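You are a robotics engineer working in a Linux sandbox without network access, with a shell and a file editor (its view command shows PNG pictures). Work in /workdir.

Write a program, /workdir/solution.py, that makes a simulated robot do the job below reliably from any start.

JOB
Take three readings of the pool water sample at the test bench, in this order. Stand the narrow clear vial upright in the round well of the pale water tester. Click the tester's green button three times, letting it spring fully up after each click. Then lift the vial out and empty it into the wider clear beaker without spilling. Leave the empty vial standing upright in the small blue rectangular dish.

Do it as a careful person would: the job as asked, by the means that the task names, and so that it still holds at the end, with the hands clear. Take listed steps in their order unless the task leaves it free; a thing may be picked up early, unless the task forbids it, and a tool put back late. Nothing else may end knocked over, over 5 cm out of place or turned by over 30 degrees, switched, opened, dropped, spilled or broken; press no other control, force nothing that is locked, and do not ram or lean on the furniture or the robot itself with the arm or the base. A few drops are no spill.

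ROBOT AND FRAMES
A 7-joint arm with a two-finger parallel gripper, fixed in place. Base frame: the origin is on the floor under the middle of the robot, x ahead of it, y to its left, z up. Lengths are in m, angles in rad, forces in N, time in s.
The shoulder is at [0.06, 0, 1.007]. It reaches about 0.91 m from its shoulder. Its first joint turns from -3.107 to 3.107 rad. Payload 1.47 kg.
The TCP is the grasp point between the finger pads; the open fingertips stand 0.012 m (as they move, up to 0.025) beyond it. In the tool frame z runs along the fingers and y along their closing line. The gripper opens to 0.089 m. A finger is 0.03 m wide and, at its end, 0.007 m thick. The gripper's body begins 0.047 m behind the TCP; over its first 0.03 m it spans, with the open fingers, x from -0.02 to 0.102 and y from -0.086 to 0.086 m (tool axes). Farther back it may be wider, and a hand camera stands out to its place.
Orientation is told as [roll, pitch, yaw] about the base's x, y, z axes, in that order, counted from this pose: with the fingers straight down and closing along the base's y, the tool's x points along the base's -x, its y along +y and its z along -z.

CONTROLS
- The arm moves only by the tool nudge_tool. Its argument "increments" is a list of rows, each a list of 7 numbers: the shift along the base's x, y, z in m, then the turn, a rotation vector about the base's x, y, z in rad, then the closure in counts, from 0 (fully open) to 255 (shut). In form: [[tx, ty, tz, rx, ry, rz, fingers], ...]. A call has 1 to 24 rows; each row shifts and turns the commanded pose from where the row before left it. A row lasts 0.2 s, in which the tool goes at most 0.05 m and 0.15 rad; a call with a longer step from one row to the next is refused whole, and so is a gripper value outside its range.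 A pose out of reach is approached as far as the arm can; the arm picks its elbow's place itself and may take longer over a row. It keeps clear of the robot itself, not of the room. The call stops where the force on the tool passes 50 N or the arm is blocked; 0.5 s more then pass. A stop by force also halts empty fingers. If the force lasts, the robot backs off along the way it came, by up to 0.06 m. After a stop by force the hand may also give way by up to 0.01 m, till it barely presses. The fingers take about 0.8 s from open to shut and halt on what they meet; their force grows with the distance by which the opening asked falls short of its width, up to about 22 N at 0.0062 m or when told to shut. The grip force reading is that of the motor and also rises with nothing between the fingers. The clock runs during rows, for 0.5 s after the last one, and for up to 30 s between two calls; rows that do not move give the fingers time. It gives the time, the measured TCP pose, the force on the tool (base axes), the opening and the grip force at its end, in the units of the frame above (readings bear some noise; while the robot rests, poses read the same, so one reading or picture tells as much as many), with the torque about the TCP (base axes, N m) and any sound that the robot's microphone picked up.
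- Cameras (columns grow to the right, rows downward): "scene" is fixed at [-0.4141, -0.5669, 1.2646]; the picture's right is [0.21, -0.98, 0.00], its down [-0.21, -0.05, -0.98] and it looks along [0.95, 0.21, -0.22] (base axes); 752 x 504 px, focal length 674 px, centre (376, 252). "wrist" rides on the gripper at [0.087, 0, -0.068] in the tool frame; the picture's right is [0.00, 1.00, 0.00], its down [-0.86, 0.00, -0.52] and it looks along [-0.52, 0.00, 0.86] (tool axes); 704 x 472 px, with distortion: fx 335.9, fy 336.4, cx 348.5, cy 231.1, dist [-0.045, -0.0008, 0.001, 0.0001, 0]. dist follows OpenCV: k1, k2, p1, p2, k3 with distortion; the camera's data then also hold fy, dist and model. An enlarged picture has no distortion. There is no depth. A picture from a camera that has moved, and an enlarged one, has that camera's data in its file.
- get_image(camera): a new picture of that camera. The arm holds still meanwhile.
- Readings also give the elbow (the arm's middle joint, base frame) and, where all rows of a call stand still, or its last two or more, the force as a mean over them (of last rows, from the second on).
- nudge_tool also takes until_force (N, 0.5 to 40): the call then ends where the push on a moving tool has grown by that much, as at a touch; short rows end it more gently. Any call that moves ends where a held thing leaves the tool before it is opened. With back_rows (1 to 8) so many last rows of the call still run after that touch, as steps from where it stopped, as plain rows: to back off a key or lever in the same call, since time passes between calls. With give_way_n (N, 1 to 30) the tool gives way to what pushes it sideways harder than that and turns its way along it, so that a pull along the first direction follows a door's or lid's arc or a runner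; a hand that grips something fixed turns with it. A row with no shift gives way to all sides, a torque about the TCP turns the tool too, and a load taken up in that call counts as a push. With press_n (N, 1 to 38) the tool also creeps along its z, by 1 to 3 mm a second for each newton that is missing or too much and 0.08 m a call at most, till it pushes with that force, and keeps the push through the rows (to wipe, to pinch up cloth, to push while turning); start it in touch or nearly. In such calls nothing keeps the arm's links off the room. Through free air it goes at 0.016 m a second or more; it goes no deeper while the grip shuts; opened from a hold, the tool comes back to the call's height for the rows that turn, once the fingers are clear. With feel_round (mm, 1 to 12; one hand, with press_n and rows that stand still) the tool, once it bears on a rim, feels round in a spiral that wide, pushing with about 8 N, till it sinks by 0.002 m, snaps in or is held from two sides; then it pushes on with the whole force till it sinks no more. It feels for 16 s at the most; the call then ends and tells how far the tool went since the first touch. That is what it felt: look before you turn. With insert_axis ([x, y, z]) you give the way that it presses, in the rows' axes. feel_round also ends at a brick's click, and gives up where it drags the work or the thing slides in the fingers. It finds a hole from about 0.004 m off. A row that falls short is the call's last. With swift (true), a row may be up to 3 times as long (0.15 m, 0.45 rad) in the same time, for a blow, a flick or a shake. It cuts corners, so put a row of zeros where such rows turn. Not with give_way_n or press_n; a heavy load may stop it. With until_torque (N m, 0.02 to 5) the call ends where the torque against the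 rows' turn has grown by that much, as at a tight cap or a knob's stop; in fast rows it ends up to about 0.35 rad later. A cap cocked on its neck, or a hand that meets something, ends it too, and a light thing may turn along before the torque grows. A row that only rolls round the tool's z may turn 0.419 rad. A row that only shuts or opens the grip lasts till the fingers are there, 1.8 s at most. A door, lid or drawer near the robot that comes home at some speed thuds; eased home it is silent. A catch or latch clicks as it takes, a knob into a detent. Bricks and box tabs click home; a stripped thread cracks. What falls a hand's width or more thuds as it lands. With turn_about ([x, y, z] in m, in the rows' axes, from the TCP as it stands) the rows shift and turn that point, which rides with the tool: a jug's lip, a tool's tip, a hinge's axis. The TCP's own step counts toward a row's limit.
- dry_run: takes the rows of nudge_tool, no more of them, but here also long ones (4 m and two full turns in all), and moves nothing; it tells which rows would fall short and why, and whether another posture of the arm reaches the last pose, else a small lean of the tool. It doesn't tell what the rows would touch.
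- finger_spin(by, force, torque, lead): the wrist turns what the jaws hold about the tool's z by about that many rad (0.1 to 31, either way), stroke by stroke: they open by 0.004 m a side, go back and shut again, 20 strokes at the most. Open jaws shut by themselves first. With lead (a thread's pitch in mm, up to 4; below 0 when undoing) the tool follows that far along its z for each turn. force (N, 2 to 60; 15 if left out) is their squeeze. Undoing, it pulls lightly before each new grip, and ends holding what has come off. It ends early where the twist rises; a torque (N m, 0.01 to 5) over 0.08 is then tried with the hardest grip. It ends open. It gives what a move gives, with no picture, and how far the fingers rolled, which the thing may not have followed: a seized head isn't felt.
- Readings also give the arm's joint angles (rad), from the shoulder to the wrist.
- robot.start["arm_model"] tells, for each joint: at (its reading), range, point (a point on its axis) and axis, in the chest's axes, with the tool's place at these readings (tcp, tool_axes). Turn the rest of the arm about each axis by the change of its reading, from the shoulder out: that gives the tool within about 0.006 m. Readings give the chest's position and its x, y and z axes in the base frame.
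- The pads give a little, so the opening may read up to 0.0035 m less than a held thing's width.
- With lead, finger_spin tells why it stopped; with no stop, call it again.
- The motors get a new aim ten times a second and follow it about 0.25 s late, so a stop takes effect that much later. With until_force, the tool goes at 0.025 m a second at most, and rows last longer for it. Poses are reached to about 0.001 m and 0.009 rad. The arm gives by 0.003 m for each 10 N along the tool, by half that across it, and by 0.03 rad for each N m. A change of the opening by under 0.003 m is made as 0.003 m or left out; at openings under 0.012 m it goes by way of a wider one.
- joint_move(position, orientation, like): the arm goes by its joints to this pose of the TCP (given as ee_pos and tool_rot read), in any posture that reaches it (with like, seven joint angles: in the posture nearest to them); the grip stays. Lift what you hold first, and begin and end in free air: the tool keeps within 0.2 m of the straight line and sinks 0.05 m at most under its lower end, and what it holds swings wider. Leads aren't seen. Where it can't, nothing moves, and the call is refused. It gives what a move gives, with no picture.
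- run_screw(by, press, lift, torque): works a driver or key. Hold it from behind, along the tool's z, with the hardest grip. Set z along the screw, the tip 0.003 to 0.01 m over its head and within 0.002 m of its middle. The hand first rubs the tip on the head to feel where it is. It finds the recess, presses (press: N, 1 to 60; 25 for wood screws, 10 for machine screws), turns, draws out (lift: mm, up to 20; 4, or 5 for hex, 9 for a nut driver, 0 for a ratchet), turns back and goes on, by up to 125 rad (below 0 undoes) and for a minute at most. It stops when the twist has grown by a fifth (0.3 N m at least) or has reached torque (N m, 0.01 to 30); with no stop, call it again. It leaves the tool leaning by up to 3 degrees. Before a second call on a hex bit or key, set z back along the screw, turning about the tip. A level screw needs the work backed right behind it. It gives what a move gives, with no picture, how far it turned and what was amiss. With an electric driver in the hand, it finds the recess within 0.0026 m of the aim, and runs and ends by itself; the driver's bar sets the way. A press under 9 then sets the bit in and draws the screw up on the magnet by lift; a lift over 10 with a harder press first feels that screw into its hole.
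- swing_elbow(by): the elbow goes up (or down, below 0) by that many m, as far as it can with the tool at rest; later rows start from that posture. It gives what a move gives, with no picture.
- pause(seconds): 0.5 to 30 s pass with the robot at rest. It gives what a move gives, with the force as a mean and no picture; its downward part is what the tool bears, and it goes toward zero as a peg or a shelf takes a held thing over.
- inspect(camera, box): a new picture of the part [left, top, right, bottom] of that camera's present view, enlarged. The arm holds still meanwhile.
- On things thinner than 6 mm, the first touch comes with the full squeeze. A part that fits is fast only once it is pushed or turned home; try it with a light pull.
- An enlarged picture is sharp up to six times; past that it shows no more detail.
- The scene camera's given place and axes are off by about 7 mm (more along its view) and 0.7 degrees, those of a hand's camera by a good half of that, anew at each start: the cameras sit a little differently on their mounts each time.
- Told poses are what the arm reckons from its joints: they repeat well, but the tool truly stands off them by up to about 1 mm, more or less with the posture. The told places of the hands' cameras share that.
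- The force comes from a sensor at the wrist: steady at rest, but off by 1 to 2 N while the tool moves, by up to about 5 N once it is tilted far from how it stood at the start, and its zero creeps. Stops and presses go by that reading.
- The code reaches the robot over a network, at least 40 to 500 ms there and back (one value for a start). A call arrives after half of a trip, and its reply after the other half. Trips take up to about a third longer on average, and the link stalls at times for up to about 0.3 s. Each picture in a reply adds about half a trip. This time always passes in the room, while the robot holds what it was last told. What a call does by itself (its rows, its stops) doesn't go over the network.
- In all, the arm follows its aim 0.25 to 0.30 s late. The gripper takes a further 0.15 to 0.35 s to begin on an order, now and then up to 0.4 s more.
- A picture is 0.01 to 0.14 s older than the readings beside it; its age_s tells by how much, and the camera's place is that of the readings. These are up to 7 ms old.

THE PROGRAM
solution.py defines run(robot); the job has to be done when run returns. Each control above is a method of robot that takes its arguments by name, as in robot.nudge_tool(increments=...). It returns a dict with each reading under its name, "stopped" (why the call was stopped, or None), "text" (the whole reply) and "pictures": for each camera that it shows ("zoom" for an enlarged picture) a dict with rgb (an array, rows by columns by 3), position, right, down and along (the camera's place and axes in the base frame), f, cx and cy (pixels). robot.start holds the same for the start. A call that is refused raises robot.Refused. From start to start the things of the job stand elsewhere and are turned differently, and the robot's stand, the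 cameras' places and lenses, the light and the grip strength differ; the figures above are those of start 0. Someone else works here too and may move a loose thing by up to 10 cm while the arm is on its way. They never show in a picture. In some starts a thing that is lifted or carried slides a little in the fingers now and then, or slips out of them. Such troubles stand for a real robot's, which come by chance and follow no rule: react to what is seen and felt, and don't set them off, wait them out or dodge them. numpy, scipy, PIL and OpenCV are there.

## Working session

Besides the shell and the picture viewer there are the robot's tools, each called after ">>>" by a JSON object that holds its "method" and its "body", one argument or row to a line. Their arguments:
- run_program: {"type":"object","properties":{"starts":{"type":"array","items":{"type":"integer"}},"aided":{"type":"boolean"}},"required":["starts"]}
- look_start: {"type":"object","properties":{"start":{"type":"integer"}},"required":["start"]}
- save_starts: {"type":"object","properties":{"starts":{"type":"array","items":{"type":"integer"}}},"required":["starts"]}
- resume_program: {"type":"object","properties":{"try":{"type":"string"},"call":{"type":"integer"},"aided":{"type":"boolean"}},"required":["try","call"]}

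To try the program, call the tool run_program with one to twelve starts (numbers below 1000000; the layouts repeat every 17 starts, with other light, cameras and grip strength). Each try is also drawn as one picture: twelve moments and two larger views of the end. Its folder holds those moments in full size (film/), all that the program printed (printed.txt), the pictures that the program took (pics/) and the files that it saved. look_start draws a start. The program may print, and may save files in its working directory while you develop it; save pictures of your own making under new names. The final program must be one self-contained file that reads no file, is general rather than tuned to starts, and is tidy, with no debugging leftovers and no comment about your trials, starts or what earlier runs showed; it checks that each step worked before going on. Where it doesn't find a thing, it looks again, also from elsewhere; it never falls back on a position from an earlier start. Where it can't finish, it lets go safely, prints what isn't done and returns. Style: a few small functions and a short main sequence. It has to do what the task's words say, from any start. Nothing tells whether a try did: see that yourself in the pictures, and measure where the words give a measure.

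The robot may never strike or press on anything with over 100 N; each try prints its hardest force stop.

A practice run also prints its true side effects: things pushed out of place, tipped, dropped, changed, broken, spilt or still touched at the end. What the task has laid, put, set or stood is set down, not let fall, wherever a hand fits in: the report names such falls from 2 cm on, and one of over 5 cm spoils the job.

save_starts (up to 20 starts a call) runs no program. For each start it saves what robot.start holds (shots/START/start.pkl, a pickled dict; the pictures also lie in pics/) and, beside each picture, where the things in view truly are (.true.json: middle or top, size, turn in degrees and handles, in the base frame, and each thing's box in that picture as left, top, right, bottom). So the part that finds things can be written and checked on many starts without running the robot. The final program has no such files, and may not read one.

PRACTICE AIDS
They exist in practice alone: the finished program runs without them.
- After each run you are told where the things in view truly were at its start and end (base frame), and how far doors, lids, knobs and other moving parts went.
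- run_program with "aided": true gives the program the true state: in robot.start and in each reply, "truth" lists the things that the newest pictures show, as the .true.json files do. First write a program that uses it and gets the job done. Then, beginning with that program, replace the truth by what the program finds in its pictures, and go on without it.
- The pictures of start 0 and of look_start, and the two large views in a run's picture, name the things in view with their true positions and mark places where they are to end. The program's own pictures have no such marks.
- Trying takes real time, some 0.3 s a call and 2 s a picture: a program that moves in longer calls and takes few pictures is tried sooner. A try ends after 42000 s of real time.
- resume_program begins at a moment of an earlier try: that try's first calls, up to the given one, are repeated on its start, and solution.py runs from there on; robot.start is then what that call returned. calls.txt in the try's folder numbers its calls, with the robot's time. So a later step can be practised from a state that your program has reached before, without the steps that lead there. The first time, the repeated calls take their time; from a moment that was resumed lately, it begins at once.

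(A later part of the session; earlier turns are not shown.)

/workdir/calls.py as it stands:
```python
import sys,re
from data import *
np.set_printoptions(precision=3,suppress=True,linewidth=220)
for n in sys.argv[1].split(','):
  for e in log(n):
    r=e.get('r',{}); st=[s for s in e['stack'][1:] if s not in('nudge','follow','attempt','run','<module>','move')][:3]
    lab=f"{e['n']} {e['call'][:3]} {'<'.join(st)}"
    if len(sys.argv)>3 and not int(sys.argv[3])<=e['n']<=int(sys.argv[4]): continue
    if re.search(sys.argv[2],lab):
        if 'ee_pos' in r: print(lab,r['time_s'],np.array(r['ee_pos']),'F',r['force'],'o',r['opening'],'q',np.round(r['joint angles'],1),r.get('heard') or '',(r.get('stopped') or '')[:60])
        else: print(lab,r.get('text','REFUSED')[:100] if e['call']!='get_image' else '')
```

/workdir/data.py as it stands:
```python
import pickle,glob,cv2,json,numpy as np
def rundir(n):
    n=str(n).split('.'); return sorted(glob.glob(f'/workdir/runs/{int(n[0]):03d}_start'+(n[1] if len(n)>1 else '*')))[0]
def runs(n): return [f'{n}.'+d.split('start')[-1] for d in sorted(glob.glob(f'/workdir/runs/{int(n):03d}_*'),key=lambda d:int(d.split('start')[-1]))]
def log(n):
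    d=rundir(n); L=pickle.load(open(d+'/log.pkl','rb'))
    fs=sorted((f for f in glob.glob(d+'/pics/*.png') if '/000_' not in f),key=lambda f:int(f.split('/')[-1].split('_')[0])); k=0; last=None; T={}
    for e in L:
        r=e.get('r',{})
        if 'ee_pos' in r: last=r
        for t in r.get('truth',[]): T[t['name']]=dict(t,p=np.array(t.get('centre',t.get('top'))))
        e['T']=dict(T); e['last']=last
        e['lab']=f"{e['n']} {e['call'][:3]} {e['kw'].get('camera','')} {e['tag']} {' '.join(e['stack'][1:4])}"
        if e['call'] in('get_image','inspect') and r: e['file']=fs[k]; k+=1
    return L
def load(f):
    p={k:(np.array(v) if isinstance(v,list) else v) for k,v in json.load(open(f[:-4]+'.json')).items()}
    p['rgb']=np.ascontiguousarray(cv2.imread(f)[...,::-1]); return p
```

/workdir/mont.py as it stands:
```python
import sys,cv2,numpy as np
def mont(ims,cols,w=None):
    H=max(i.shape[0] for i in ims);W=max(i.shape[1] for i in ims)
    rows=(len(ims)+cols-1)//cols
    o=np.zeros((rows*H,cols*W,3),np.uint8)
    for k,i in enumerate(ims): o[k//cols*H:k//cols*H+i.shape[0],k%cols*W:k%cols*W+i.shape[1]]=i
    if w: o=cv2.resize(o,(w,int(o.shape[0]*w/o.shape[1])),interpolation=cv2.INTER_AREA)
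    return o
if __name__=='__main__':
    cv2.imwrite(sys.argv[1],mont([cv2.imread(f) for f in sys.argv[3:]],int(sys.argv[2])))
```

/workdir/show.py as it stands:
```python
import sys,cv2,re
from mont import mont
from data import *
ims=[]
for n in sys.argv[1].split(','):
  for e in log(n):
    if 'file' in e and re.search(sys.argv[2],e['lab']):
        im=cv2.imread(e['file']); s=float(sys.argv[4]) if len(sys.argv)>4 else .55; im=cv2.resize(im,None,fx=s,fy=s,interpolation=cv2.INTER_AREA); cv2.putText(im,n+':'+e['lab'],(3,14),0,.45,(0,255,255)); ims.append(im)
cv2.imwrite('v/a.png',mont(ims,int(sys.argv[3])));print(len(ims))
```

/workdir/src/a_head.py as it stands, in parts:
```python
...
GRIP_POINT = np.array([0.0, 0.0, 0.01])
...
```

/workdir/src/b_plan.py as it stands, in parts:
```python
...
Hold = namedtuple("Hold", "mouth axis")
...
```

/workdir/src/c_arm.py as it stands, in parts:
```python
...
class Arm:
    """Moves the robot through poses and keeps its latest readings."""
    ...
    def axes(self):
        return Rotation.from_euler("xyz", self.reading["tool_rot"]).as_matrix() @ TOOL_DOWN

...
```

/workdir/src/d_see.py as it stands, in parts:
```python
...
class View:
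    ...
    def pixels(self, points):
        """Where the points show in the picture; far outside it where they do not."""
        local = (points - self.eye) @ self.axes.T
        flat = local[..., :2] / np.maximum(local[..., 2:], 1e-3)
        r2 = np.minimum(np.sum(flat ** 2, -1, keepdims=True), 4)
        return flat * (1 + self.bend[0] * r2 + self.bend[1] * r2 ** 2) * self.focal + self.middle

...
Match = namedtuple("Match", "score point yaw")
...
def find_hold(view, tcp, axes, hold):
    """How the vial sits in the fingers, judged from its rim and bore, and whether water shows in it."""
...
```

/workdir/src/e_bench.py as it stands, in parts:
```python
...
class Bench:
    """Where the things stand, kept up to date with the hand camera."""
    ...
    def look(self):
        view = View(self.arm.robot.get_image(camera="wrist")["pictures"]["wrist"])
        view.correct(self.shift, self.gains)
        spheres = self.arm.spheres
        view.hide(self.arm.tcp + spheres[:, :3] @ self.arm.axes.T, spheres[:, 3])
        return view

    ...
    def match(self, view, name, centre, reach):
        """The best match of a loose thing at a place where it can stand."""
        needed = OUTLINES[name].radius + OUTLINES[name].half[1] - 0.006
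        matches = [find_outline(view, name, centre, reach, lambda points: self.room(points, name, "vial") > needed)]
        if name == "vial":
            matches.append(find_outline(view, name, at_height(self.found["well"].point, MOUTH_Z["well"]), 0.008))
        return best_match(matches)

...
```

>>> {"method": "run_program", "body": {
  "starts": [119,120,121,123,124,125,127,128]
}}

```text
start 119: the program ran to its end; ended at 183 s after 94 calls; force stops 0; side effects: none; picture: runs/008_start119/film.png
truly, at the start (base frame, m): sample vial middle [0.451, -0.745, 0.923], turned 180.0 degrees; water tester's well top [0.42, -0.595, 0.895], turned 180.0 degrees; test button middle [0.42, -0.485, 0.925], slid to -0.0 (shut 0.0, open 0.004); pool sample beaker middle [0.564, -0.693, 0.925], turned 118.0 degrees; reagent dish middle [0.322, -0.331, 0.885], turned -69.0 degrees
truly, at the end (base frame, m): sample vial middle [0.321, -0.332, 0.927], turned -122.0 degrees; water tester's well top [0.42, -0.595, 0.895], turned 180.0 degrees; test button middle [0.42, -0.485, 0.925], slid to -0.0 (shut 0.0, open 0.004); pool sample beaker middle [0.564, -0.693, 0.925], turned 118.0 degrees; reagent dish middle [0.322, -0.331, 0.885], turned -69.0 degrees
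truly, parts that move: test button slides from 0 (shut) to 4 (open) mm: -0 at the start, -0 to 4 on the way, -0 at the end; reagent drawer slides from 0 (shut) to 361 (open) mm: 0 at the start, 0 to 0 on the way, 0 at the end; unions drawer slides from 0 (shut) to 121 (open) mm: 0 at the start, 0 to 0 on the way, 0 at the end; socket switch turns from -7 (shut) to 7 (open) degrees: -7 at the start, -7 to -7 on the way, -7 at the end; caps drawer slides from 0 (shut) to 121 (open) mm: 0 at the start, 0 to 0 on the way, 0 at the end; corks drawer slides from 0 (shut) to 121 (open) mm: 0 at the start, 0 to 0 on the way, 0 at the end; keys drawer slides from 0 (shut) to 121 (open) mm: 0 at the start, 0 to 0 on the way, 0 at the end; can press lever turns from 0 (shut) to 80 (open) degrees: -0 at the start, -0 to -0 on the way, -0 at the end
94 Done.

start 120: the program ran to its end; ended at 188 s after 106 calls; force stops 0; side effects: none; picture: runs/008_start120/film.png
truly, at the start (base frame, m): sample vial middle [0.567, -0.447, 0.923], turned -137.0 degrees; water tester's well top [0.435, -0.406, 0.895], turned -135.0 degrees; test button middle [0.357, -0.329, 0.925], slid to -0.0 (shut 0.0, open 0.004); pool sample beaker middle [0.697, -0.243, 0.925], turned -131.0 degrees; reagent dish middle [0.244, -0.711, 0.885], turned -86.0 degrees; unions drawer middle [0.691, -0.436, 1.264], slid to 0.0 (shut 0.0, open 0.121); corks drawer middle [0.804, -0.323, 1.264], slid to 0.0 (shut 0.0, open 0.121)
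truly, at the end (base frame, m): sample vial middle [0.244, -0.71, 0.927], turned 178.0 degrees; water tester's well top [0.435, -0.406, 0.895], turned -135.0 degrees; test button middle [0.357, -0.329, 0.925], slid to -0.0 (shut 0.0, open 0.004); pool sample beaker middle [0.697, -0.243, 0.925], turned -131.0 degrees; reagent dish middle [0.244, -0.711, 0.885], turned -86.0 degrees
truly, parts that move: test button slides from 0 (shut) to 4 (open) mm: -0 at the start, -0 to 4 on the way, -0 at the end; unions drawer slides from 0 (shut) to 121 (open) mm: 0 at the start, 0 to 0 on the way, 0 at the end; corks drawer slides from 0 (shut) to 121 (open) mm: 0 at the start, 0 to 0 on the way, 0 at the end; can press lever turns from 0 (shut) to 80 (open) degrees: -0 at the start, -0 to -0 on the way, -0 at the end; socket switch turns from -7 (shut) to 7 (open) degrees: -7 at the start, -7 to -7 on the way, -7 at the end; second socket switch turns from -7 (shut) to 7 (open) degrees: 7 at the start, 7 to 7 on the way, 7 at the end; charger switch turns from 0 (shut) to 36 (open) degrees: -0 at the start, -0 to -0 on the way, -0 at the end
89 park_vial: the vial did not come down on its foot
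106 Done.

start 121: the program ran to its end; ended at 180 s after 95 calls; force stops 0; side effects: none; picture: runs/008_start121/film.png
truly, at the start (base frame, m): sample vial middle [0.238, 0.278, 0.923], turned 152.0 degrees; water tester's well top [0.477, 0.435, 0.895], turned -45.0 degrees; test button middle [0.4, 0.357, 0.925], slid to -0.0 (shut 0.0, open 0.004); pool sample beaker middle [0.393, 0.561, 0.925], turned 151.0 degrees; reagent dish middle [0.407, 0.165, 0.885], turned 19.0 degrees; golf trolley battery middle [0.708, 0.156, 0.945], turned -45.0 degrees
truly, at the end (base frame, m): sample vial middle [0.408, 0.164, 0.927], turned 121.0 degrees; water tester's well top [0.477, 0.435, 0.895], turned -45.0 degrees; test button middle [0.4, 0.357, 0.925], slid to -0.0 (shut 0.0, open 0.004); pool sample beaker middle [0.393, 0.561, 0.925], turned 151.0 degrees; reagent dish middle [0.407, 0.165, 0.885], turned 19.0 degrees; golf trolley battery middle [0.708, 0.156, 0.945], turned -45.0 degrees
truly, parts that move: test button slides from 0 (shut) to 4 (open) mm: -0 at the start, -0 to 4 on the way, -0 at the end; unions drawer slides from 0 (shut) to 121 (open) mm: 0 at the start, 0 to 0 on the way, 0 at the end; caps drawer slides from 0 (shut) to 121 (open) mm: 0 at the start, 0 to 0 on the way, 0 at the end; corks drawer slides from 0 (shut) to 121 (open) mm: 0 at the start, 0 to 0 on the way, 0 at the end; keys drawer slides from 0 (shut) to 121 (open) mm: 0 at the start, 0 to 0 on the way, 0 at the end; pins drawer slides from 0 (shut) to 121 (open) mm: 0 at the start, 0 to 0 on the way, 0 at the end; can press lever turns from 0 (shut) to 80 (open) degrees: -0 at the start, -0 to -0 on the way, -0 at the end; bulbs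 drawer slides from 0 (shut) to 121 (open) mm: 0 at the start, 0 to 0 on the way, 0 at the end
95 Done.

start 123: the program ran to its end; ended at 198 s after 99 calls; force stops 0; side effects: none; picture: runs/008_start123/film.png
truly, at the start (base frame, m): sample vial middle [0.215, 0.344, 0.923], turned -14.0 degrees; water tester's well top [0.619, 0.293, 0.895], turned -45.0 degrees; test button middle [0.541, 0.216, 0.925], slid to -0.0 (shut 0.0, open 0.004); pool sample beaker middle [0.654, 0.494, 0.925], turned -75.0 degrees; reagent dish middle [0.386, 0.116, 0.885], turned 178.0 degrees
truly, at the end (base frame, m): sample vial middle [0.385, 0.115, 0.927], turned -49.0 degrees; water tester's well top [0.619, 0.293, 0.895], turned -45.0 degrees; test button middle [0.541, 0.216, 0.925], slid to -0.0 (shut 0.0, open 0.004); pool sample beaker middle [0.654, 0.494, 0.925], turned -75.0 degrees; reagent dish middle [0.386, 0.116, 0.885], turned 178.0 degrees; unions drawer middle [0.648, 0.549, 1.264], slid to 0.0 (shut 0.0, open 0.121)
truly, parts that move: test button slides from 0 (shut) to 4 (open) mm: -0 at the start, -0 to 4 on the way, -0 at the end; unions drawer slides from 0 (shut) to 121 (open) mm: 0 at the start, 0 to 0 on the way, 0 at the end; caps drawer slides from 0 (shut) to 121 (open) mm: 0 at the start, 0 to 0 on the way, 0 at the end; reagent drawer slides from 0 (shut) to 361 (open) mm: 0 at the start, 0 to 0 on the way, 0 at the end; corks drawer slides from 0 (shut) to 121 (open) mm: 0 at the start, 0 to 0 on the way, 0 at the end; keys drawer slides from 0 (shut) to 121 (open) mm: 0 at the start, 0 to 0 on the way, 0 at the end; can press lever turns from 0 (shut) to 80 (open) degrees: -0 at the start, -0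 to -0 on the way, -0 at the end
82 park_vial: the dish has been moved
99 Done.

start 124: the program ran to its end; ended at 331 s after 230 calls; force stops 0; side effects: vial tipped; spilled 24 ml or g; vial was dropped, not set down; something was spilt; picture: runs/008_start124/film.png
truly, at the start (base frame, m): sample vial middle [0.289, 0.79, 0.923], turned -11.0 degrees; water tester's well top [0.336, 0.576, 0.895], turned -45.0 degrees; test button middle [0.258, 0.498, 0.925], slid to -0.0 (shut 0.0, open 0.004); pool sample beaker middle [0.415, 0.646, 0.925], turned -34.0 degrees; reagent dish middle [0.622, 0.615, 0.885], turned -37.0 degrees
truly, at the end (base frame, m): sample vial middle [0.452, 0.444, 0.9], turned -24.0 degrees; water tester's well top [0.336, 0.576, 0.895], turned -45.0 degrees; test button middle [0.258, 0.498, 0.925], slid to -0.0 (shut 0.0, open 0.004); pool sample beaker middle [0.415, 0.646, 0.925], turned -34.0 degrees; reagent dish middle [0.622, 0.615, 0.885], turned -37.0 degrees
truly, parts that move: test button slides from 0 (shut) to 4 (open) mm: -0 at the start, -0 to 4 on the way, -0 at the end; unions drawer slides from 0 (shut) to 121 (open) mm: 0 at the start, 0 to 0 on the way, 0 at the end; caps drawer slides from 0 (shut) to 121 (open) mm: 0 at the start, 0 to 0 on the way, 0 at the end; corks drawer slides from 0 (shut) to 121 (open) mm: 0 at the start, 0 to 0 on the way, 0 at the end; can press lever turns from 0 (shut) to 80 (open) degrees: -0 at the start, -0 to -0 on the way, -0 at the end; pins drawer slides from 0 (shut) to 121 (open) mm: 0 at the start, 0 to 0 on the way, 0 at the end
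69 empty_vial: the arm stopped: stopped in row 7: the held thing left the tool; the commanded
92 empty_vial: the vial is not where it should be
129 empty_vial: the vial is nowhere to be seen
166 empty_vial: the vial is nowhere to be seen
191 empty_vial: the vial is not where it should be
228 empty_vial: the vial is nowhere to be seen
230 Not done: empty_vial, park_vial

start 125: the program ran to its end; ended at 195 s after 94 calls; force stops 0; side effects: none; picture: runs/008_start125/film.png
truly, at the start (base frame, m): sample vial middle [0.563, -0.592, 0.923], turned 177.0 degrees; water tester's well top [0.32, -0.795, 0.895], turned 180.0 degrees; test button middle [0.32, -0.685, 0.925], slid to -0.0 (shut 0.0, open 0.004); pool sample beaker middle [0.656, -0.58, 0.925], turned -147.0 degrees; reagent dish middle [0.323, -0.514, 0.885], turned 134.0 degrees
truly, at the end (base frame, m): sample vial middle [0.324, -0.514, 0.927], turned 142.0 degrees; water tester's well top [0.32, -0.795, 0.895], turned 180.0 degrees; test button middle [0.32, -0.685, 0.925], slid to -0.0 (shut 0.0, open 0.004); pool sample beaker middle [0.656, -0.58, 0.925], turned -147.0 degrees; reagent dish middle [0.323, -0.514, 0.885], turned 134.0 degrees
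truly, parts that move: test button slides from 0 (shut) to 4 (open) mm: -0 at the start, -0 to 4 on the way, -0 at the end; reagent drawer slides from 0 (shut) to 361 (open) mm: 0 at the start, 0 to 0 on the way, 0 at the end; unions drawer slides from 0 (shut) to 121 (open) mm: 0 at the start, 0 to 0 on the way, 0 at the end; can press lever turns from 0 (shut) to 80 (open) degrees: -0 at the start, -0 to -0 on the way, -0 at the end
94 Done.

start 127: the program ran to its end; ended at 170 s after 95 calls; force stops 0; side effects: none; picture: runs/008_start127/film.png
truly, at the start (base frame, m): sample vial middle [-0.009, 0.546, 0.923], turned -45.0 degrees; water tester's well top [0.18, 0.595, 0.895], turned 0.0 degrees; test button middle [0.18, 0.485, 0.925], slid to -0.0 (shut 0.0, open 0.004); pool sample beaker middle [0.07, 0.772, 0.925], turned -162.0 degrees; reagent dish middle [0.46, 0.388, 0.885], turned 73.0 degrees
truly, at the end (base frame, m): sample vial middle [0.461, 0.387, 0.927], turned -89.0 degrees; water tester's well top [0.18, 0.595, 0.895], turned 0.0 degrees; test button middle [0.18, 0.485, 0.925], slid to -0.0 (shut 0.0, open 0.004); pool sample beaker middle [0.07, 0.772, 0.925], turned -161.0 degrees; reagent dish middle [0.46, 0.388, 0.885], turned 73.0 degrees; golf trolley battery middle [0.54, 0.575, 0.945], turned 0.0 degrees
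truly, parts that move: test button slides from 0 (shut) to 4 (open) mm: -0 at the start, -0 to 4 on the way, -0 at the end; unions drawer slides from 0 (shut) to 121 (open) mm: 0 at the start, 0 to 0 on the way, 0 at the end; caps drawer slides from 0 (shut) to 121 (open) mm: 0 at the start, 0 to 0 on the way, 0 at the end; reagent drawer slides from 0 (shut) to 361 (open) mm: 0 at the start, 0 to 0 on the way, 0 at the end; corks drawer slides from 0 (shut) to 121 (open) mm: 0 at the start, 0 to 0 on the way, 0 at the end; keys drawer slides from 0 (shut) to 121 (open) mm: 0 at the start, 0 to 0 on the way, 0 at the end; hooks drawer slides from 0 (shut) to 121 (open) mm: 0 at the start, 0 to 0 on the way, 0 at the end; can press lever turns from 0 (shut) to 80 (open) degrees: -0 at the start, -0 to -0 on the way, -0 at the end
95 Done.

start 128: the program ran to its end; ended at 166 s after 94 calls; force stops 0; side effects: none; picture: runs/008_start128/film.png
truly, at the start (base frame, m): sample vial middle [0.542, 0.114, 0.923], turned -5.0 degrees; water tester's well top [0.76, 0.223, 0.895], turned -45.0 degrees; test button middle [0.682, 0.145, 0.925], slid to -0.0 (shut 0.0, open 0.004); pool sample beaker middle [0.498, 0.213, 0.925], turned 31.0 degrees; reagent dish middle [0.8, -0.142, 0.885], turned 149.0 degrees
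truly, at the end (base frame, m): sample vial middle [0.8, -0.144, 0.927], turned -79.0 degrees; water tester's well top [0.76, 0.223, 0.895], turned -45.0 degrees; test button middle [0.682, 0.145, 0.925], slid to -0.0 (shut 0.0, open 0.004); pool sample beaker middle [0.498, 0.213, 0.925], turned 31.0 degrees; reagent dish middle [0.8, -0.142, 0.885], turned 149.0 degrees
truly, parts that move: test button slides from 0 (shut) to 4 (open) mm: -0 at the start, -0 to 4 on the way, -0 at the end; reagent drawer slides from 0 (shut) to 361 (open) mm: 0 at the start, 0 to 0 on the way, 0 at the end; unions drawer slides from 0 (shut) to 121 (open) mm: 0 at the start, 0 to 0 on the way, 0 at the end; caps drawer slides from 0 (shut) to 121 (open) mm: 0 at the start, 0 to 0 on the way, 0 at the end; corks drawer slides from 0 (shut) to 121 (open) mm: 0 at the start, 0 to 0 on the way, 0 at the end; keys drawer slides from 0 (shut) to 121 (open) mm: 0 at the start, 0 to 0 on the way, 0 at the end; can press lever turns from 0 (shut) to 80 (open) degrees: -0 at the start, -0 to -0 on the way, -0 at the end; pins drawer slides from 0 (shut) to 121 (open) mm: 0 at the start, 0 to 0 on the way, 0 at the end
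94 Done.
```

```bash
cd /workdir && python calls.py 8.124 '.' 26 37; python calls.py 8.124 '.' 62 74; python calls.py 8.120 '.' 82 104; python - <<'E'
from data import *
np.set_printoptions(precision=4,suppress=True,linewidth=220)
for n in('8.124','8.120'):
    last=None
    for e in log(n):
        h=e.get('hold')
        if h and (last is None or not np.allclose(h[0],last)): print(n,e['n'],h[0],'tilt %.1f'%np.degrees(np.arctan2(h[1][0],-h[1][2]))); last=h[0]
L=log('8.124'); print(L[68]['r']['text'][-400:]); print(np.array(L[68]['kw']['increments'])[:9])
L=log('8.123'); print([ (e['n'],e['found']['dish']) for e in L if e['n'] in(30,83,90)])
E
python show.py 8.124 '^(2[0-9]|3[0-9]|6[0-9]|7[0-9]) get' 4 .5
```

```text
26 nud pick_up<load_tester 45.0 [0.286 0.784 0.95 ] F [0.1, -0.1, -0.1] o 0.068 q [ 1.2  0.9  0.1  1.1 -0.1  0.4  0.1]  
27 nud grip<pick_up<load_tester 47.0 [0.286 0.784 0.95 ] F [0.2, -0.1, 0.0] o 0.0479 q [ 1.2  0.9  0.1  1.1 -0.1  0.4  0.1]  
28 nud grip<pick_up<load_tester 49.1 [0.286 0.784 0.95 ] F [0.2, -0.2, 0.1] o 0.0405 q [ 1.2  0.9  0.1  1.1 -0.1  0.4  0.1]  
29 nud pick_up<load_tester 51.5 [0.286 0.784 1.009] F [0.4, -0.1, -0.7] o 0.0405 q [ 1.2  0.8  0.1  1.  -0.1  0.6  0. ]  
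30 get pick_up<load_tester<_run_code 
31 dry start_plan<carry_to<load_tester every row is in reach
32 nud start_plan<carry_to<load_tester 56.3 [0.334 0.569 1.028] F [0.0, -0.2, -0.9] o 0.0405 q [ 1.1  0.1  0.1  2.  -0.   0.3  0. ]  
33 get carry_to<load_tester<_run_code 
34 dry start_plan<carry_to<load_tester every row is in reach
35 nud start_plan<carry_to<load_tester 59.3 [0.333 0.571 1.027] F [-0.1, -0.1, -1.0] o 0.0405 q [ 1.1  0.1  0.1  2.  -0.   0.3  0. ]  
36 nud set_down<load_tester 61.0 [0.334 0.57  1.013] F [0.0, -0.2, -0.6] o 0.0405 q [ 1.1  0.1  0.1  2.1 -0.   0.2  0. ]  
37 nud set_down<load_tester<_run_code 64.8 [0.334 0.57  0.966] F [0.0, -0.2, 0.6] o 0.0405 q [ 1.   0.2  0.1  2.1 -0.   0.1  0. ]  stopped in row 15: the force on the tool changed by as much 
62 get pick_up<empty_vial<_run_code 
63 nud pick_up<empty_vial 111.0 [0.333 0.569 0.965] F [0.3, 0.1, 0.0] o 0.0677 q [ 1.1  0.2 -0.   2.2 -0.2 -0.2  0.2]  
64 nud grip<pick_up<empty_vial 113.3 [0.333 0.569 0.965] F [0.3, 0.0, 0.1] o 0.0476 q [ 1.1  0.2 -0.   2.2 -0.2 -0.2  0.2]  
65 nud grip<pick_up<empty_vial 115.3 [0.333 0.569 0.965] F [0.3, 0.0, 0.1] o 0.0405 q [ 1.1  0.2 -0.   2.2 -0.2 -0.2  0.2]  
66 nud pick_up<empty_vial 118.0 [0.334 0.569 1.024] F [0.8, -0.1, -0.5] o 0.0405 q [ 1.1  0.1  0.1  2.2 -0.1 -0.   0.1]  
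67 get pick_up<empty_vial<_run_code 
68 dry start_plan<empty_vial<_run_code every row is in reach
69 nud start_plan<empty_vial 121.8 [0.343 0.603 1.084] F [0.4, -0.1, -0.1] o 0.0 q [ 0.8  0.2  0.3  1.9  0.6  0.3 -0.8]  stopped in row 7: the held thing left the tool; the commande
70 nud grip<recover<_run_code 124.5 [0.342 0.603 1.084] F [0.2, 0.0, 0.2] o 0.0677 q [ 0.8  0.2  0.3  1.9  0.6  0.3 -0.8]  
71 nud recover<_run_code<_run_module_as_main 126.0 [0.343 0.602 1.085] F [0.4, 0.1, -0.1] o 0.0677 q [ 0.8  0.2  0.3  1.9  0.6  0.3 -0.8]  
72 dry start_plan<look_at<place every row is in reach
73 nud start_plan<look_at<place 128.8 [0.208 0.546 1.11 ] F [0.3, -0.3, 0.2] o 0.0677 q [ 1.  -0.   0.3  1.8  0.   0.9 -0. ]  
74 get look_at<place<plans_for 
82 get look_at<park_vial<_run_code 
83 dry start_plan<carry_to<park_vial every row is in reach
84 nud start_plan<carry_to<park_vial 155.6 [ 0.256 -0.7    1.014] F [-0.1, -0.3, -1.1] o 0.0388 q [-1.2  0.4 -0.1  1.8  0.1  0.1 -0.1]  
85 get carry_to<park_vial<_run_code 
86 dry start_plan<carry_to<park_vial every row is in reach
87 nud start_plan<carry_to<park_vial 158.0 [ 0.25  -0.704  1.014] F [0.0, -0.2, -1.2] o 0.0388 q [-1.2  0.4 -0.1  1.8  0.1  0.1 -0.1]  
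88 nud set_down<park_vial 159.5 [ 0.251 -0.705  0.998] F [-0.1, -0.4, -1.0] o 0.0388 q [-1.2  0.4 -0.1  1.8  0.1  0.  -0.1]  
89 nud set_down<park_vial<_run_code 162.9 [ 0.251 -0.704  0.96 ] F [0.1, -0.3, -0.4] o 0.0388 q [-1.3  0.5 -0.   1.8  0.2 -0.1 -0.1]  stopped in row 13: the force on the tool changed by as much 
90 nud recover<_run_code<_run_module_as_main 165.1 [ 0.251 -0.704  1.03 ] F [-0.1, -0.5, -1.3] o 0.0388 q [-1.2  0.4 -0.1  1.8  0.1  0.1 -0.1]  
91 dry start_plan<look_at<park_vial every row is in reach
92 nud start_plan<look_at<park_vial 167.7 [ 0.215 -0.572  1.011] F [0.6, 0.1, -1.2] o 0.0388 q [-1.1  0.  -0.2  2.3  0.1 -0.1 -0.1]  
93 get look_at<park_vial<_run_code 
94 dry start_plan<carry_to<park_vial every row is in reach
95 nud start_plan<carry_to<park_vial 170.9 [ 0.243 -0.705  1.013] F [-0.2, -0.3, -1.1] o 0.0388 q [-1.2  0.4 -0.1  1.8  0.2  0.1 -0.1]  
96 get carry_to<park_vial<_run_code 
97 dry start_plan<carry_to<park_vial every row is in reach
98 nud start_plan<carry_to<park_vial 173.3 [ 0.243 -0.705  1.013] F [-0.3, -0.1, -1.0] o 0.0388 q [-1.2  0.4 -0.1  1.8  0.2  0.1 -0.1]  
99 nud set_down<park_vial 174.8 [ 0.244 -0.705  0.998] F [0.0, -0.4, -1.1] o 0.0388 q [-1.2  0.4 -0.1  1.8  0.2  0.  -0.1]  
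100 nud set_down<park_vial<_run_code 178.3 [ 0.243 -0.704  0.954] F [0.0, -0.2, -0.4] o 0.0388 q [-1.3  0.5 -0.   1.8  0.2 -0.1 -0.2]  stopped in row 14: the force on the tool changed by as much 
101 nud grip<set_down<park_vial 180.4 [ 0.243 -0.704  0.954] F [-0.1, -0.5, -0.7] o 0.068 q [-1.3  0.5 -0.   1.8  0.2 -0.1 -0.2]  
102 nud set_down<park_vial 182.6 [ 0.244 -0.704  1.014] F [-0.1, -0.5, -0.7] o 0.068 q [-1.2  0.4 -0.1  1.8  0.2  0.1 -0.1]  
103 get set_down<park_vial<_run_code 
104 get park_vial<_run_code<_run_module_as_main 
8.124 29 [ 0.0148  0.     -0.0076] tilt 40.0
8.124 31 [ 0.014   0.     -0.0069] tilt 40.6
8.124 34 [ 0.0133 -0.     -0.0063] tilt 40.3
8.124 66 [ 0.0176  0.     -0.0048] tilt 50.0
8.124 68 [-0.0004 -0.      0.0111] tilt 49.8
8.120 29 [ 0.0148  0.     -0.0076] tilt 40.0
8.120 31 [ 0.0151  0.     -0.0073] tilt 40.2
8.120 34 [ 0.0145  0.     -0.0079] tilt 40.4
8.120 66 [ 0.0176  0.     -0.0048] tilt 50.0
8.120 68 [ 0.0164  0.     -0.0031] tilt 50.5
8.120 72 [ 0.0171  0.     -0.0038] tilt 49.9
8.120 79 [ 0.0177  0.     -0.0047] tilt 50.3
8.120 86 [ 0.0159  0.     -0.0053] tilt 50.2
8.120 97 [ 0.0159  0.     -0.0053] tilt 50.2
torque: [0.04, 0.04, 0.03]
opening: 0.0
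grip_force: 15.5
joint angles: [0.81, 0.161, 0.332, 1.888, 0.593, 0.309, -0.787]
elbow: [0.114, 0.081, 1.288]
joints allow a turn about the tool's z of: [3.84, -3.491]
chest position: [0.0, 0.0001, 1.0069]
chest axes: [[1.0, 0.0, 0.0], [0.0, 1.0, 0.0], [0.0, 0.0, 1.0]]
stopped in row 7: the held thing left the tool; the commanded pose is now the measured one
[[ -0.0009  -0.       0.0052   0.0003   0.0013   0.0066 255.    ]
 [  0.       0.       0.014    0.       0.       0.     255.    ]
 [  0.       0.       0.0213   0.       0.       0.     255.    ]
 [  0.0025   0.008    0.0086  -0.0003   0.0001   0.0675 255.    ]
 [  0.0035   0.0115   0.0049  -0.0005   0.0002   0.0964 255.    ]
 [  0.0037   0.0124   0.0052  -0.0005   0.0001   0.104  255.    ]
 [  0.0037   0.0127   0.0054  -0.0005   0.0001   0.1065 255.    ]
 [  0.0015   0.0042  -0.0029  -0.0005   0.       0.104  255.    ]
 [  0.0008   0.0017  -0.0049  -0.0005  -0.       0.0964 255.    ]]
[(30, (np.float32(0.891482), array([0.39  , 0.1223, 0.89  ]), np.float64(0.0))), (83, (np.float32(0.91813207), array([0.3857, 0.1131, 0.89  ]), np.float64(0.0))), (90, (np.float32(0.9218514), array([0.3858, 0.1138, 0.89  ]), np.float64(0.0)))]
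9
```

View /workdir/v/a.png

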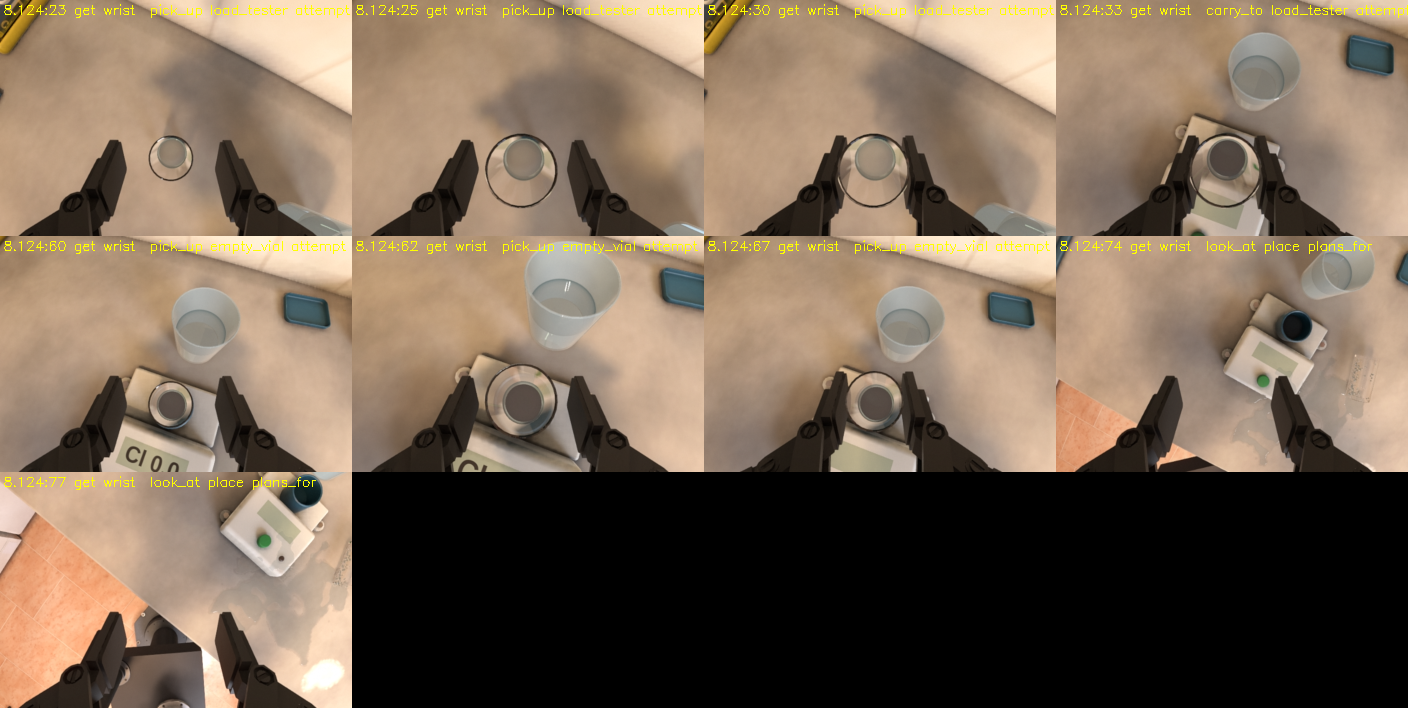

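```bash
cd /workdir && cat > u.py <<'E'
from data import *
exec(''.join(open(f'/workdir/src/{f}.py').read() for f in('a_head','b_plan','c_arm','d_see','e_bench','f_job')))
np.set_printoptions(precision=4,suppress=True,linewidth=220)
class R:
    start=None
    def get_image(s,camera): return {'pictures':{'wrist':load(s.file)}}
def state(e):
    r=R(); arm=Arm(r); B=Bench(arm); r.file=e.get('file'); arm.reading=e['last']; arm.hold=e['hold'] and Hold(*e['hold']); arm.pose=e['pose']
    B.found={k:Match(*m) for k,m in e['found'].items()}; B.shift=e['shift']; B.gains=e['gains']
    return arm,B,(B.look() if r.file else None)
E
python - <<'E'
from u import *
L=log('8.124'); arm,B,V=state(L[66]); h=arm.hold
for i in range(3):
    h2,w=find_hold(V,arm.tcp,arm.axes,h); print(h2,(h2.mouth-GRIP_POINT)@h2.axis); h=h2
L=log('8.120')
for n in(30,83,86,88,94,97,105): e=L[n-1]; print(n,e['found']['dish'],e['pose'])
E
python show.py 8.120 '^(8[0-9]|9[0-9]) get' 4 .5; cp v/a.png v/b.png; python show.py 8.123 '^([0-9]|1[0-9]|82) get wrist' 4 .5; python - <<'E'
import cv2,numpy as np
cv2.imwrite('/workdir/v/a.png',np.vstack([cv2.imread('/workdir/v/b.png'),cv2.imread('/workdir/v/a.png')]))
E
```

```text
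Hold(mouth=array([-0.0004, -0.    ,  0.0111]), axis=array([ 0.7635, -0.    , -0.6459])) -0.0010022946469560466
Hold(mouth=array([-0.0011, -0.    ,  0.0118]), axis=array([ 0.7635, -0.    , -0.6458])) -0.0020022694839128097
Hold(mouth=array([-0.0011, -0.    ,  0.0118]), axis=array([ 0.7635, -0.    , -0.6458])) -0.0020022384713874733
30 (np.float32(0.9250734), array([ 0.2474, -0.7083,  0.89  ]), np.float64(1.6580627893946132)) [ 0.5632 -0.4433  1.0097  0.     40.      0.    ]
83 (np.float32(0.8937225), array([ 0.2522, -0.7099,  0.89  ]), np.float64(1.6580627893946132)) [ 0.211  -0.5707  1.0111  0.     50.2675  0.    ]
86 (np.float32(0.8937225), array([ 0.2522, -0.7099,  0.89  ]), np.float64(1.6580627893946132)) [ 0.2502 -0.7024  1.0124  0.     50.2675  0.    ]
88 (np.float32(0.8937225), array([ 0.2522, -0.7099,  0.89  ]), np.float64(1.6580627893946132)) [ 0.2506 -0.704   1.0134  0.     50.2027  0.    ]
94 (np.float32(0.8986827), array([ 0.245 , -0.7105,  0.89  ]), np.float64(1.6580627893946132)) [ 0.215  -0.5726  1.0112  0.     50.2027  0.    ]
97 (np.float32(0.8986827), array([ 0.245 , -0.7105,  0.89  ]), np.float64(1.6580627893946132)) [ 0.2435 -0.7046  1.0134  0.     50.2027  0.    ]
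105 (np.float32(0.84523916), array([ 0.245 , -0.7117,  0.89  ]), np.float64(1.6580627893946132)) [ 0.2435 -0.7046  1.0134  0.     50.1654  0.    ]
4
7
```

View /workdir/v/a.png

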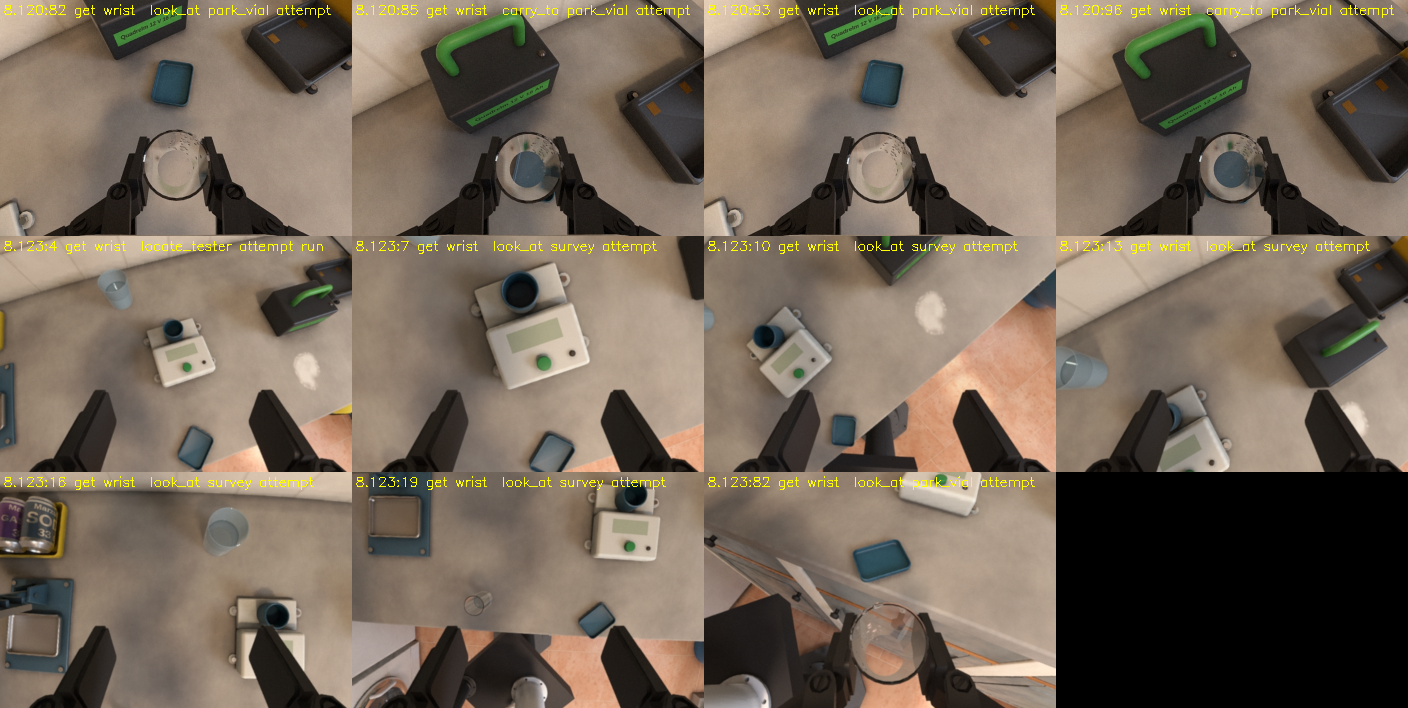

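```bash
cd /workdir && python - <<'E'
from u import *
for n in('8.120','8.123','8.124'):
    L=log(n); rel=[]
    for e in L:
        if 'file' in e and e['kw']['camera']=='wrist' and e['n']<105:
            p=load(e['file']); a=Arm(R()); a.reading=e['last']; rel.append((e['n'],e['stack'][2],p.get('age_s'),(p['position']-a.tcp)@a.axes,p['along']@a.axes))
    m=np.median([r[3] for r in rel],0); ma=np.median([r[4] for r in rel],0)
    print(n,[ (r[0],r[2],round(np.linalg.norm(r[3]-m)*1e3,1).item(),round(np.degrees(np.linalg.norm(r[4]-ma)),2).item()) for r in rel])
L=log('8.120')
for i in(80,91):
    e=L[i]; print(e['n'],e['r']['ee_pos'],e['r']['tool_rot'],e['r']['time_s']); print(np.array(e['kw']['increments'])[-4:])
print(L[81]['r']['text'][:600])
for i in(81,92):
    arm,B,V=state(L[i]); print(V.eye,V.axes[2],V.pixels(np.array([.244,-.711,.89])),V.pixels(B.match(V,'dish',np.array([.244,-.711,.89]),.03).point))
E
```

```text
8.120 [(4, 0.03, 0.3, 0.07), (7, 0.032, 0.2, 0.07), (10, 0.027, 0.1, 0.04), (13, 0.042, 0.3, 0.06), (16, 0.016, 0.3, 0.05), (19, 0.024, 0.6, 0.13), (23, 0.046, 0.4, 0.04), (25, 0.021, 0.5, 0.03), (30, 0.039, 0.2, 0.05), (33, 0.02, 0.1, 0.05), (40, 0.017, 0.4, 0.05), (60, 0.024, 0.1, 0.06), (62, 0.036, 0.3, 0.04), (67, 0.027, 0.1, 0.03), (71, 0.017, 0.4, 0.04), (78, 0.018, 0.2, 0.05), (82, 0.049, 7.6, 0.44), (85, 0.033, 0.3, 0.05), (93, 0.029, 1.4, 0.01), (96, 0.044, 0.4, 0.03), (103, 0.043, 0.3, 0.02), (104, 0.039, 0.4, 0.01)]
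8.123 [(4, 0.043, 0.3, 0.13), (7, 0.042, 0.3, 0.04), (10, 0.032, 0.2, 0.07), (13, 0.024, 0.5, 0.1), (16, 0.021, 0.3, 0.05), (19, 0.02, 0.6, 0.03), (23, 0.021, 0.3, 0.04), (25, 0.03, 0.5, 0.1), (30, 0.013, 0.2, 0.08), (33, 0.042, 0.8, 0.04), (40, 0.042, 0.3, 0.03), (60, 0.024, 0.3, 0.06), (62, 0.02, 0.3, 0.04), (67, 0.021, 0.2, 0.04), (71, 0.018, 0.3, 0.15), (78, 0.035, 0.3, 0.12), (82, 0.042, 0.1, 0.03), (86, 0.025, 0.3, 0.04), (89, 0.045, 0.6, 0.06), (96, 0.044, 0.4, 0.07), (97, 0.029, 0.5, 0.07)]
8.124 [(4, 0.027, 0.1, 0.05), (7, 0.024, 0.1, 0.04), (10, 0.037, 0.7, 0.06), (13, 0.036, 0.3, 0.04), (16, 0.045, 0.6, 0.13), (19, 0.045, 0.1, 0.03), (23, 0.042, 0.6, 0.09), (25, 0.036, 0.6, 0.01), (30, 0.046, 0.1, 0.03), (33, 0.041, 1.0, 0.03), (40, 0.031, 0.2, 0.05), (60, 0.042, 0.3, 0.01), (62, 0.019, 0.6, 0.07), (67, 0.015, 0.9, 0.01), (74, 0.04, 0.4, 0.05), (77, 0.041, 1.0, 0.02), (80, 0.018, 0.7, 0.05), (83, 0.015, 0.7, 0.02), (86, 0.022, 0.5, 0.04), (89, 0.016, 0.6, 0.1), (92, 0.047, 0.3, 0.04), (96, 0.037, 0.2, 0.05), (99, 0.044, 0.2, 0.01), (102, 0.025, 0.3, 0.11)]
81 [0.2053, -0.5739, 1.0097] [0.003, 0.883, 1.819] 151.3
[[  0.       0.      -0.0165   0.       0.       0.     255.    ]
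 [  0.       0.      -0.0122   0.       0.       0.     255.    ]
 [  0.       0.      -0.0076   0.       0.       0.     255.    ]
 [  0.       0.      -0.0026   0.       0.       0.     255.    ]]
92 [0.2153, -0.5723, 1.0111] [0.007, 0.871, 1.845] 167.7
[[ -0.0066   0.0243  -0.0142  -0.      -0.      -0.0001 255.    ]
 [ -0.0058   0.0212  -0.0123   0.       0.      -0.     255.    ]
 [ -0.0041   0.015   -0.0087  -0.      -0.      -0.     255.    ]
 [ -0.0015   0.0057  -0.0033  -0.      -0.      -0.     255.    ]]
taken
[ 0.2127 -0.5708  1.1299] [ 0.0868 -0.3246 -0.9418] [354.9374 163.7843] [344.8865 162.7423]
[ 0.216  -0.5748  1.1294] [ 0.0814 -0.3125 -0.9465] [357.6948 163.6824] [356.2187 163.9903]
```

```bash
cd /workdir && python - <<'E'
from u import *
L=log('8.120'); c=None; o=[]
for e in L:
    r=e.get('r',{})
    if 'ee_pos' not in r: continue
    if e['call']=='nudge_tool' and c is not None and not r['stopped']:
        c=c+np.sum(e['kw']['increments'],0)[:3]; o.append((e['n'],round(np.linalg.norm(c-r['ee_pos'])*1e3).__int__()))
    elif e['call']!='pause': c=np.array(r['ee_pos']); o.append('|')
print(o)
E
cat > solution.py <<'E'
import numpy as np
def run(robot):
    def show(tag,r):
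        t=[t for t in robot.get_image(camera='wrist')['truth'] if t['name']=='sample vial'][0]
        print(tag,r['time_s'],'rim over tcp %.4f'%(t['foot_top_z'][1]-r['ee_pos'][2]),'foot %.3f'%t['foot_top_z'][0],t['tilt'],r['opening'],r['force'],(r['stopped'] or '')[:50])
    show('rest',robot.pause(seconds=.5))
    for i in range(3):
        show('down',robot.nudge_tool(increments=[[0,0,-.004,0,0,0,255]]*4,until_force=4))
E
```

```text
['|', (3, 1), (6, 1), (9, 1), (12, 0), (15, 0), (18, 1), (20, 1), (22, 1), (24, 1), (26, 1), (27, 0), (28, 0), (29, 0), (32, 1), (35, 1), (36, 1), '|', (38, 0), (39, 1), (41, 1), (43, 0), (44, 1), (45, 6), (46, 1), (48, 1), (49, 0), (50, 6), (51, 1), (53, 1), (54, 0), (55, 6), (56, 0), (57, 0), (59, 0), (61, 1), (63, 1), (64, 1), (65, 1), (66, 1), (69, 1), (70, 1), (72, 0), (73, 1), (74, 0), (76, 1), (77, 1), (80, 1), (81, 6), (84, 1), (87, 1), (88, 1), '|', (90, 0), (92, 1), (95, 0), (98, 1), (99, 1), '|', (101, 0), (102, 1), (106, 1)]
```

>>> {"method": "resume_program", "body": {
  "try": "008_start124",
  "call": 67,
  "aided": true
}}

```text
start 124: the program ran to its end; ended at 126 s after 8 calls; force stops 0; side effects: vial is still touched; picture: runs/009_start124/film.png
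truly, at the start (base frame, m): sample vial middle [0.289, 0.79, 0.923], turned -11.0 degrees; water tester's well top [0.336, 0.576, 0.895], turned -45.0 degrees; test button middle [0.258, 0.498, 0.925], slid to -0.0 (shut 0.0, open 0.004); pool sample beaker middle [0.415, 0.646, 0.925], turned -34.0 degrees; reagent dish middle [0.622, 0.615, 0.885], turned -37.0 degrees
truly, at the end (base frame, m): sample vial middle [0.337, 0.577, 0.939], turned -17.0 degrees; water tester's well top [0.336, 0.576, 0.895], turned -45.0 degrees; test button middle [0.258, 0.498, 0.925], slid to -0.0 (shut 0.0, open 0.004); pool sample beaker middle [0.415, 0.646, 0.925], turned -34.0 degrees; reagent dish middle [0.622, 0.615, 0.885], turned -37.0 degrees; unions drawer middle [0.366, 0.832, 1.264], slid to 0.0 (shut 0.0, open 0.121); golf trolley battery middle [0.753, 0.484, 0.945], turned -45.0 degrees
truly, parts that move: test button slides from 0 (shut) to 4 (open) mm: -0 at the start, -0 to 4 on the way, -0 at the end; unions drawer slides from 0 (shut) to 121 (open) mm: 0 at the start, 0 to 0 on the way, 0 at the end; caps drawer slides from 0 (shut) to 121 (open) mm: 0 at the start, 0 to 0 on the way, 0 at the end; corks drawer slides from 0 (shut) to 121 (open) mm: 0 at the start, 0 to 0 on the way, 0 at the end; can press lever turns from 0 (shut) to 80 (open) degrees: -0 at the start, -0 to -0 on the way, -0 at the end; pins drawer slides from 0 (shut) to 121 (open) mm: 0 at the start, 0 to 0 on the way, 0 at the end
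rest 119.7 rim over tcp -0.0050 foot 0.933 0 0.0405 [0.4, -0.2, -0.5] 
down 121.8 rim over tcp -0.0050 foot 0.918 0 0.0405 [0.5, -0.1, -0.5] 
down 123.9 rim over tcp -0.0049 foot 0.901 0 0.0405 [0.0, 0.0, -0.6] 
down 125.9 rim over tcp -0.0055 foot 0.896 0 0.0405 [0.4, 0.0, 0.8] stopped in row 4: the force on the tool changed by
```

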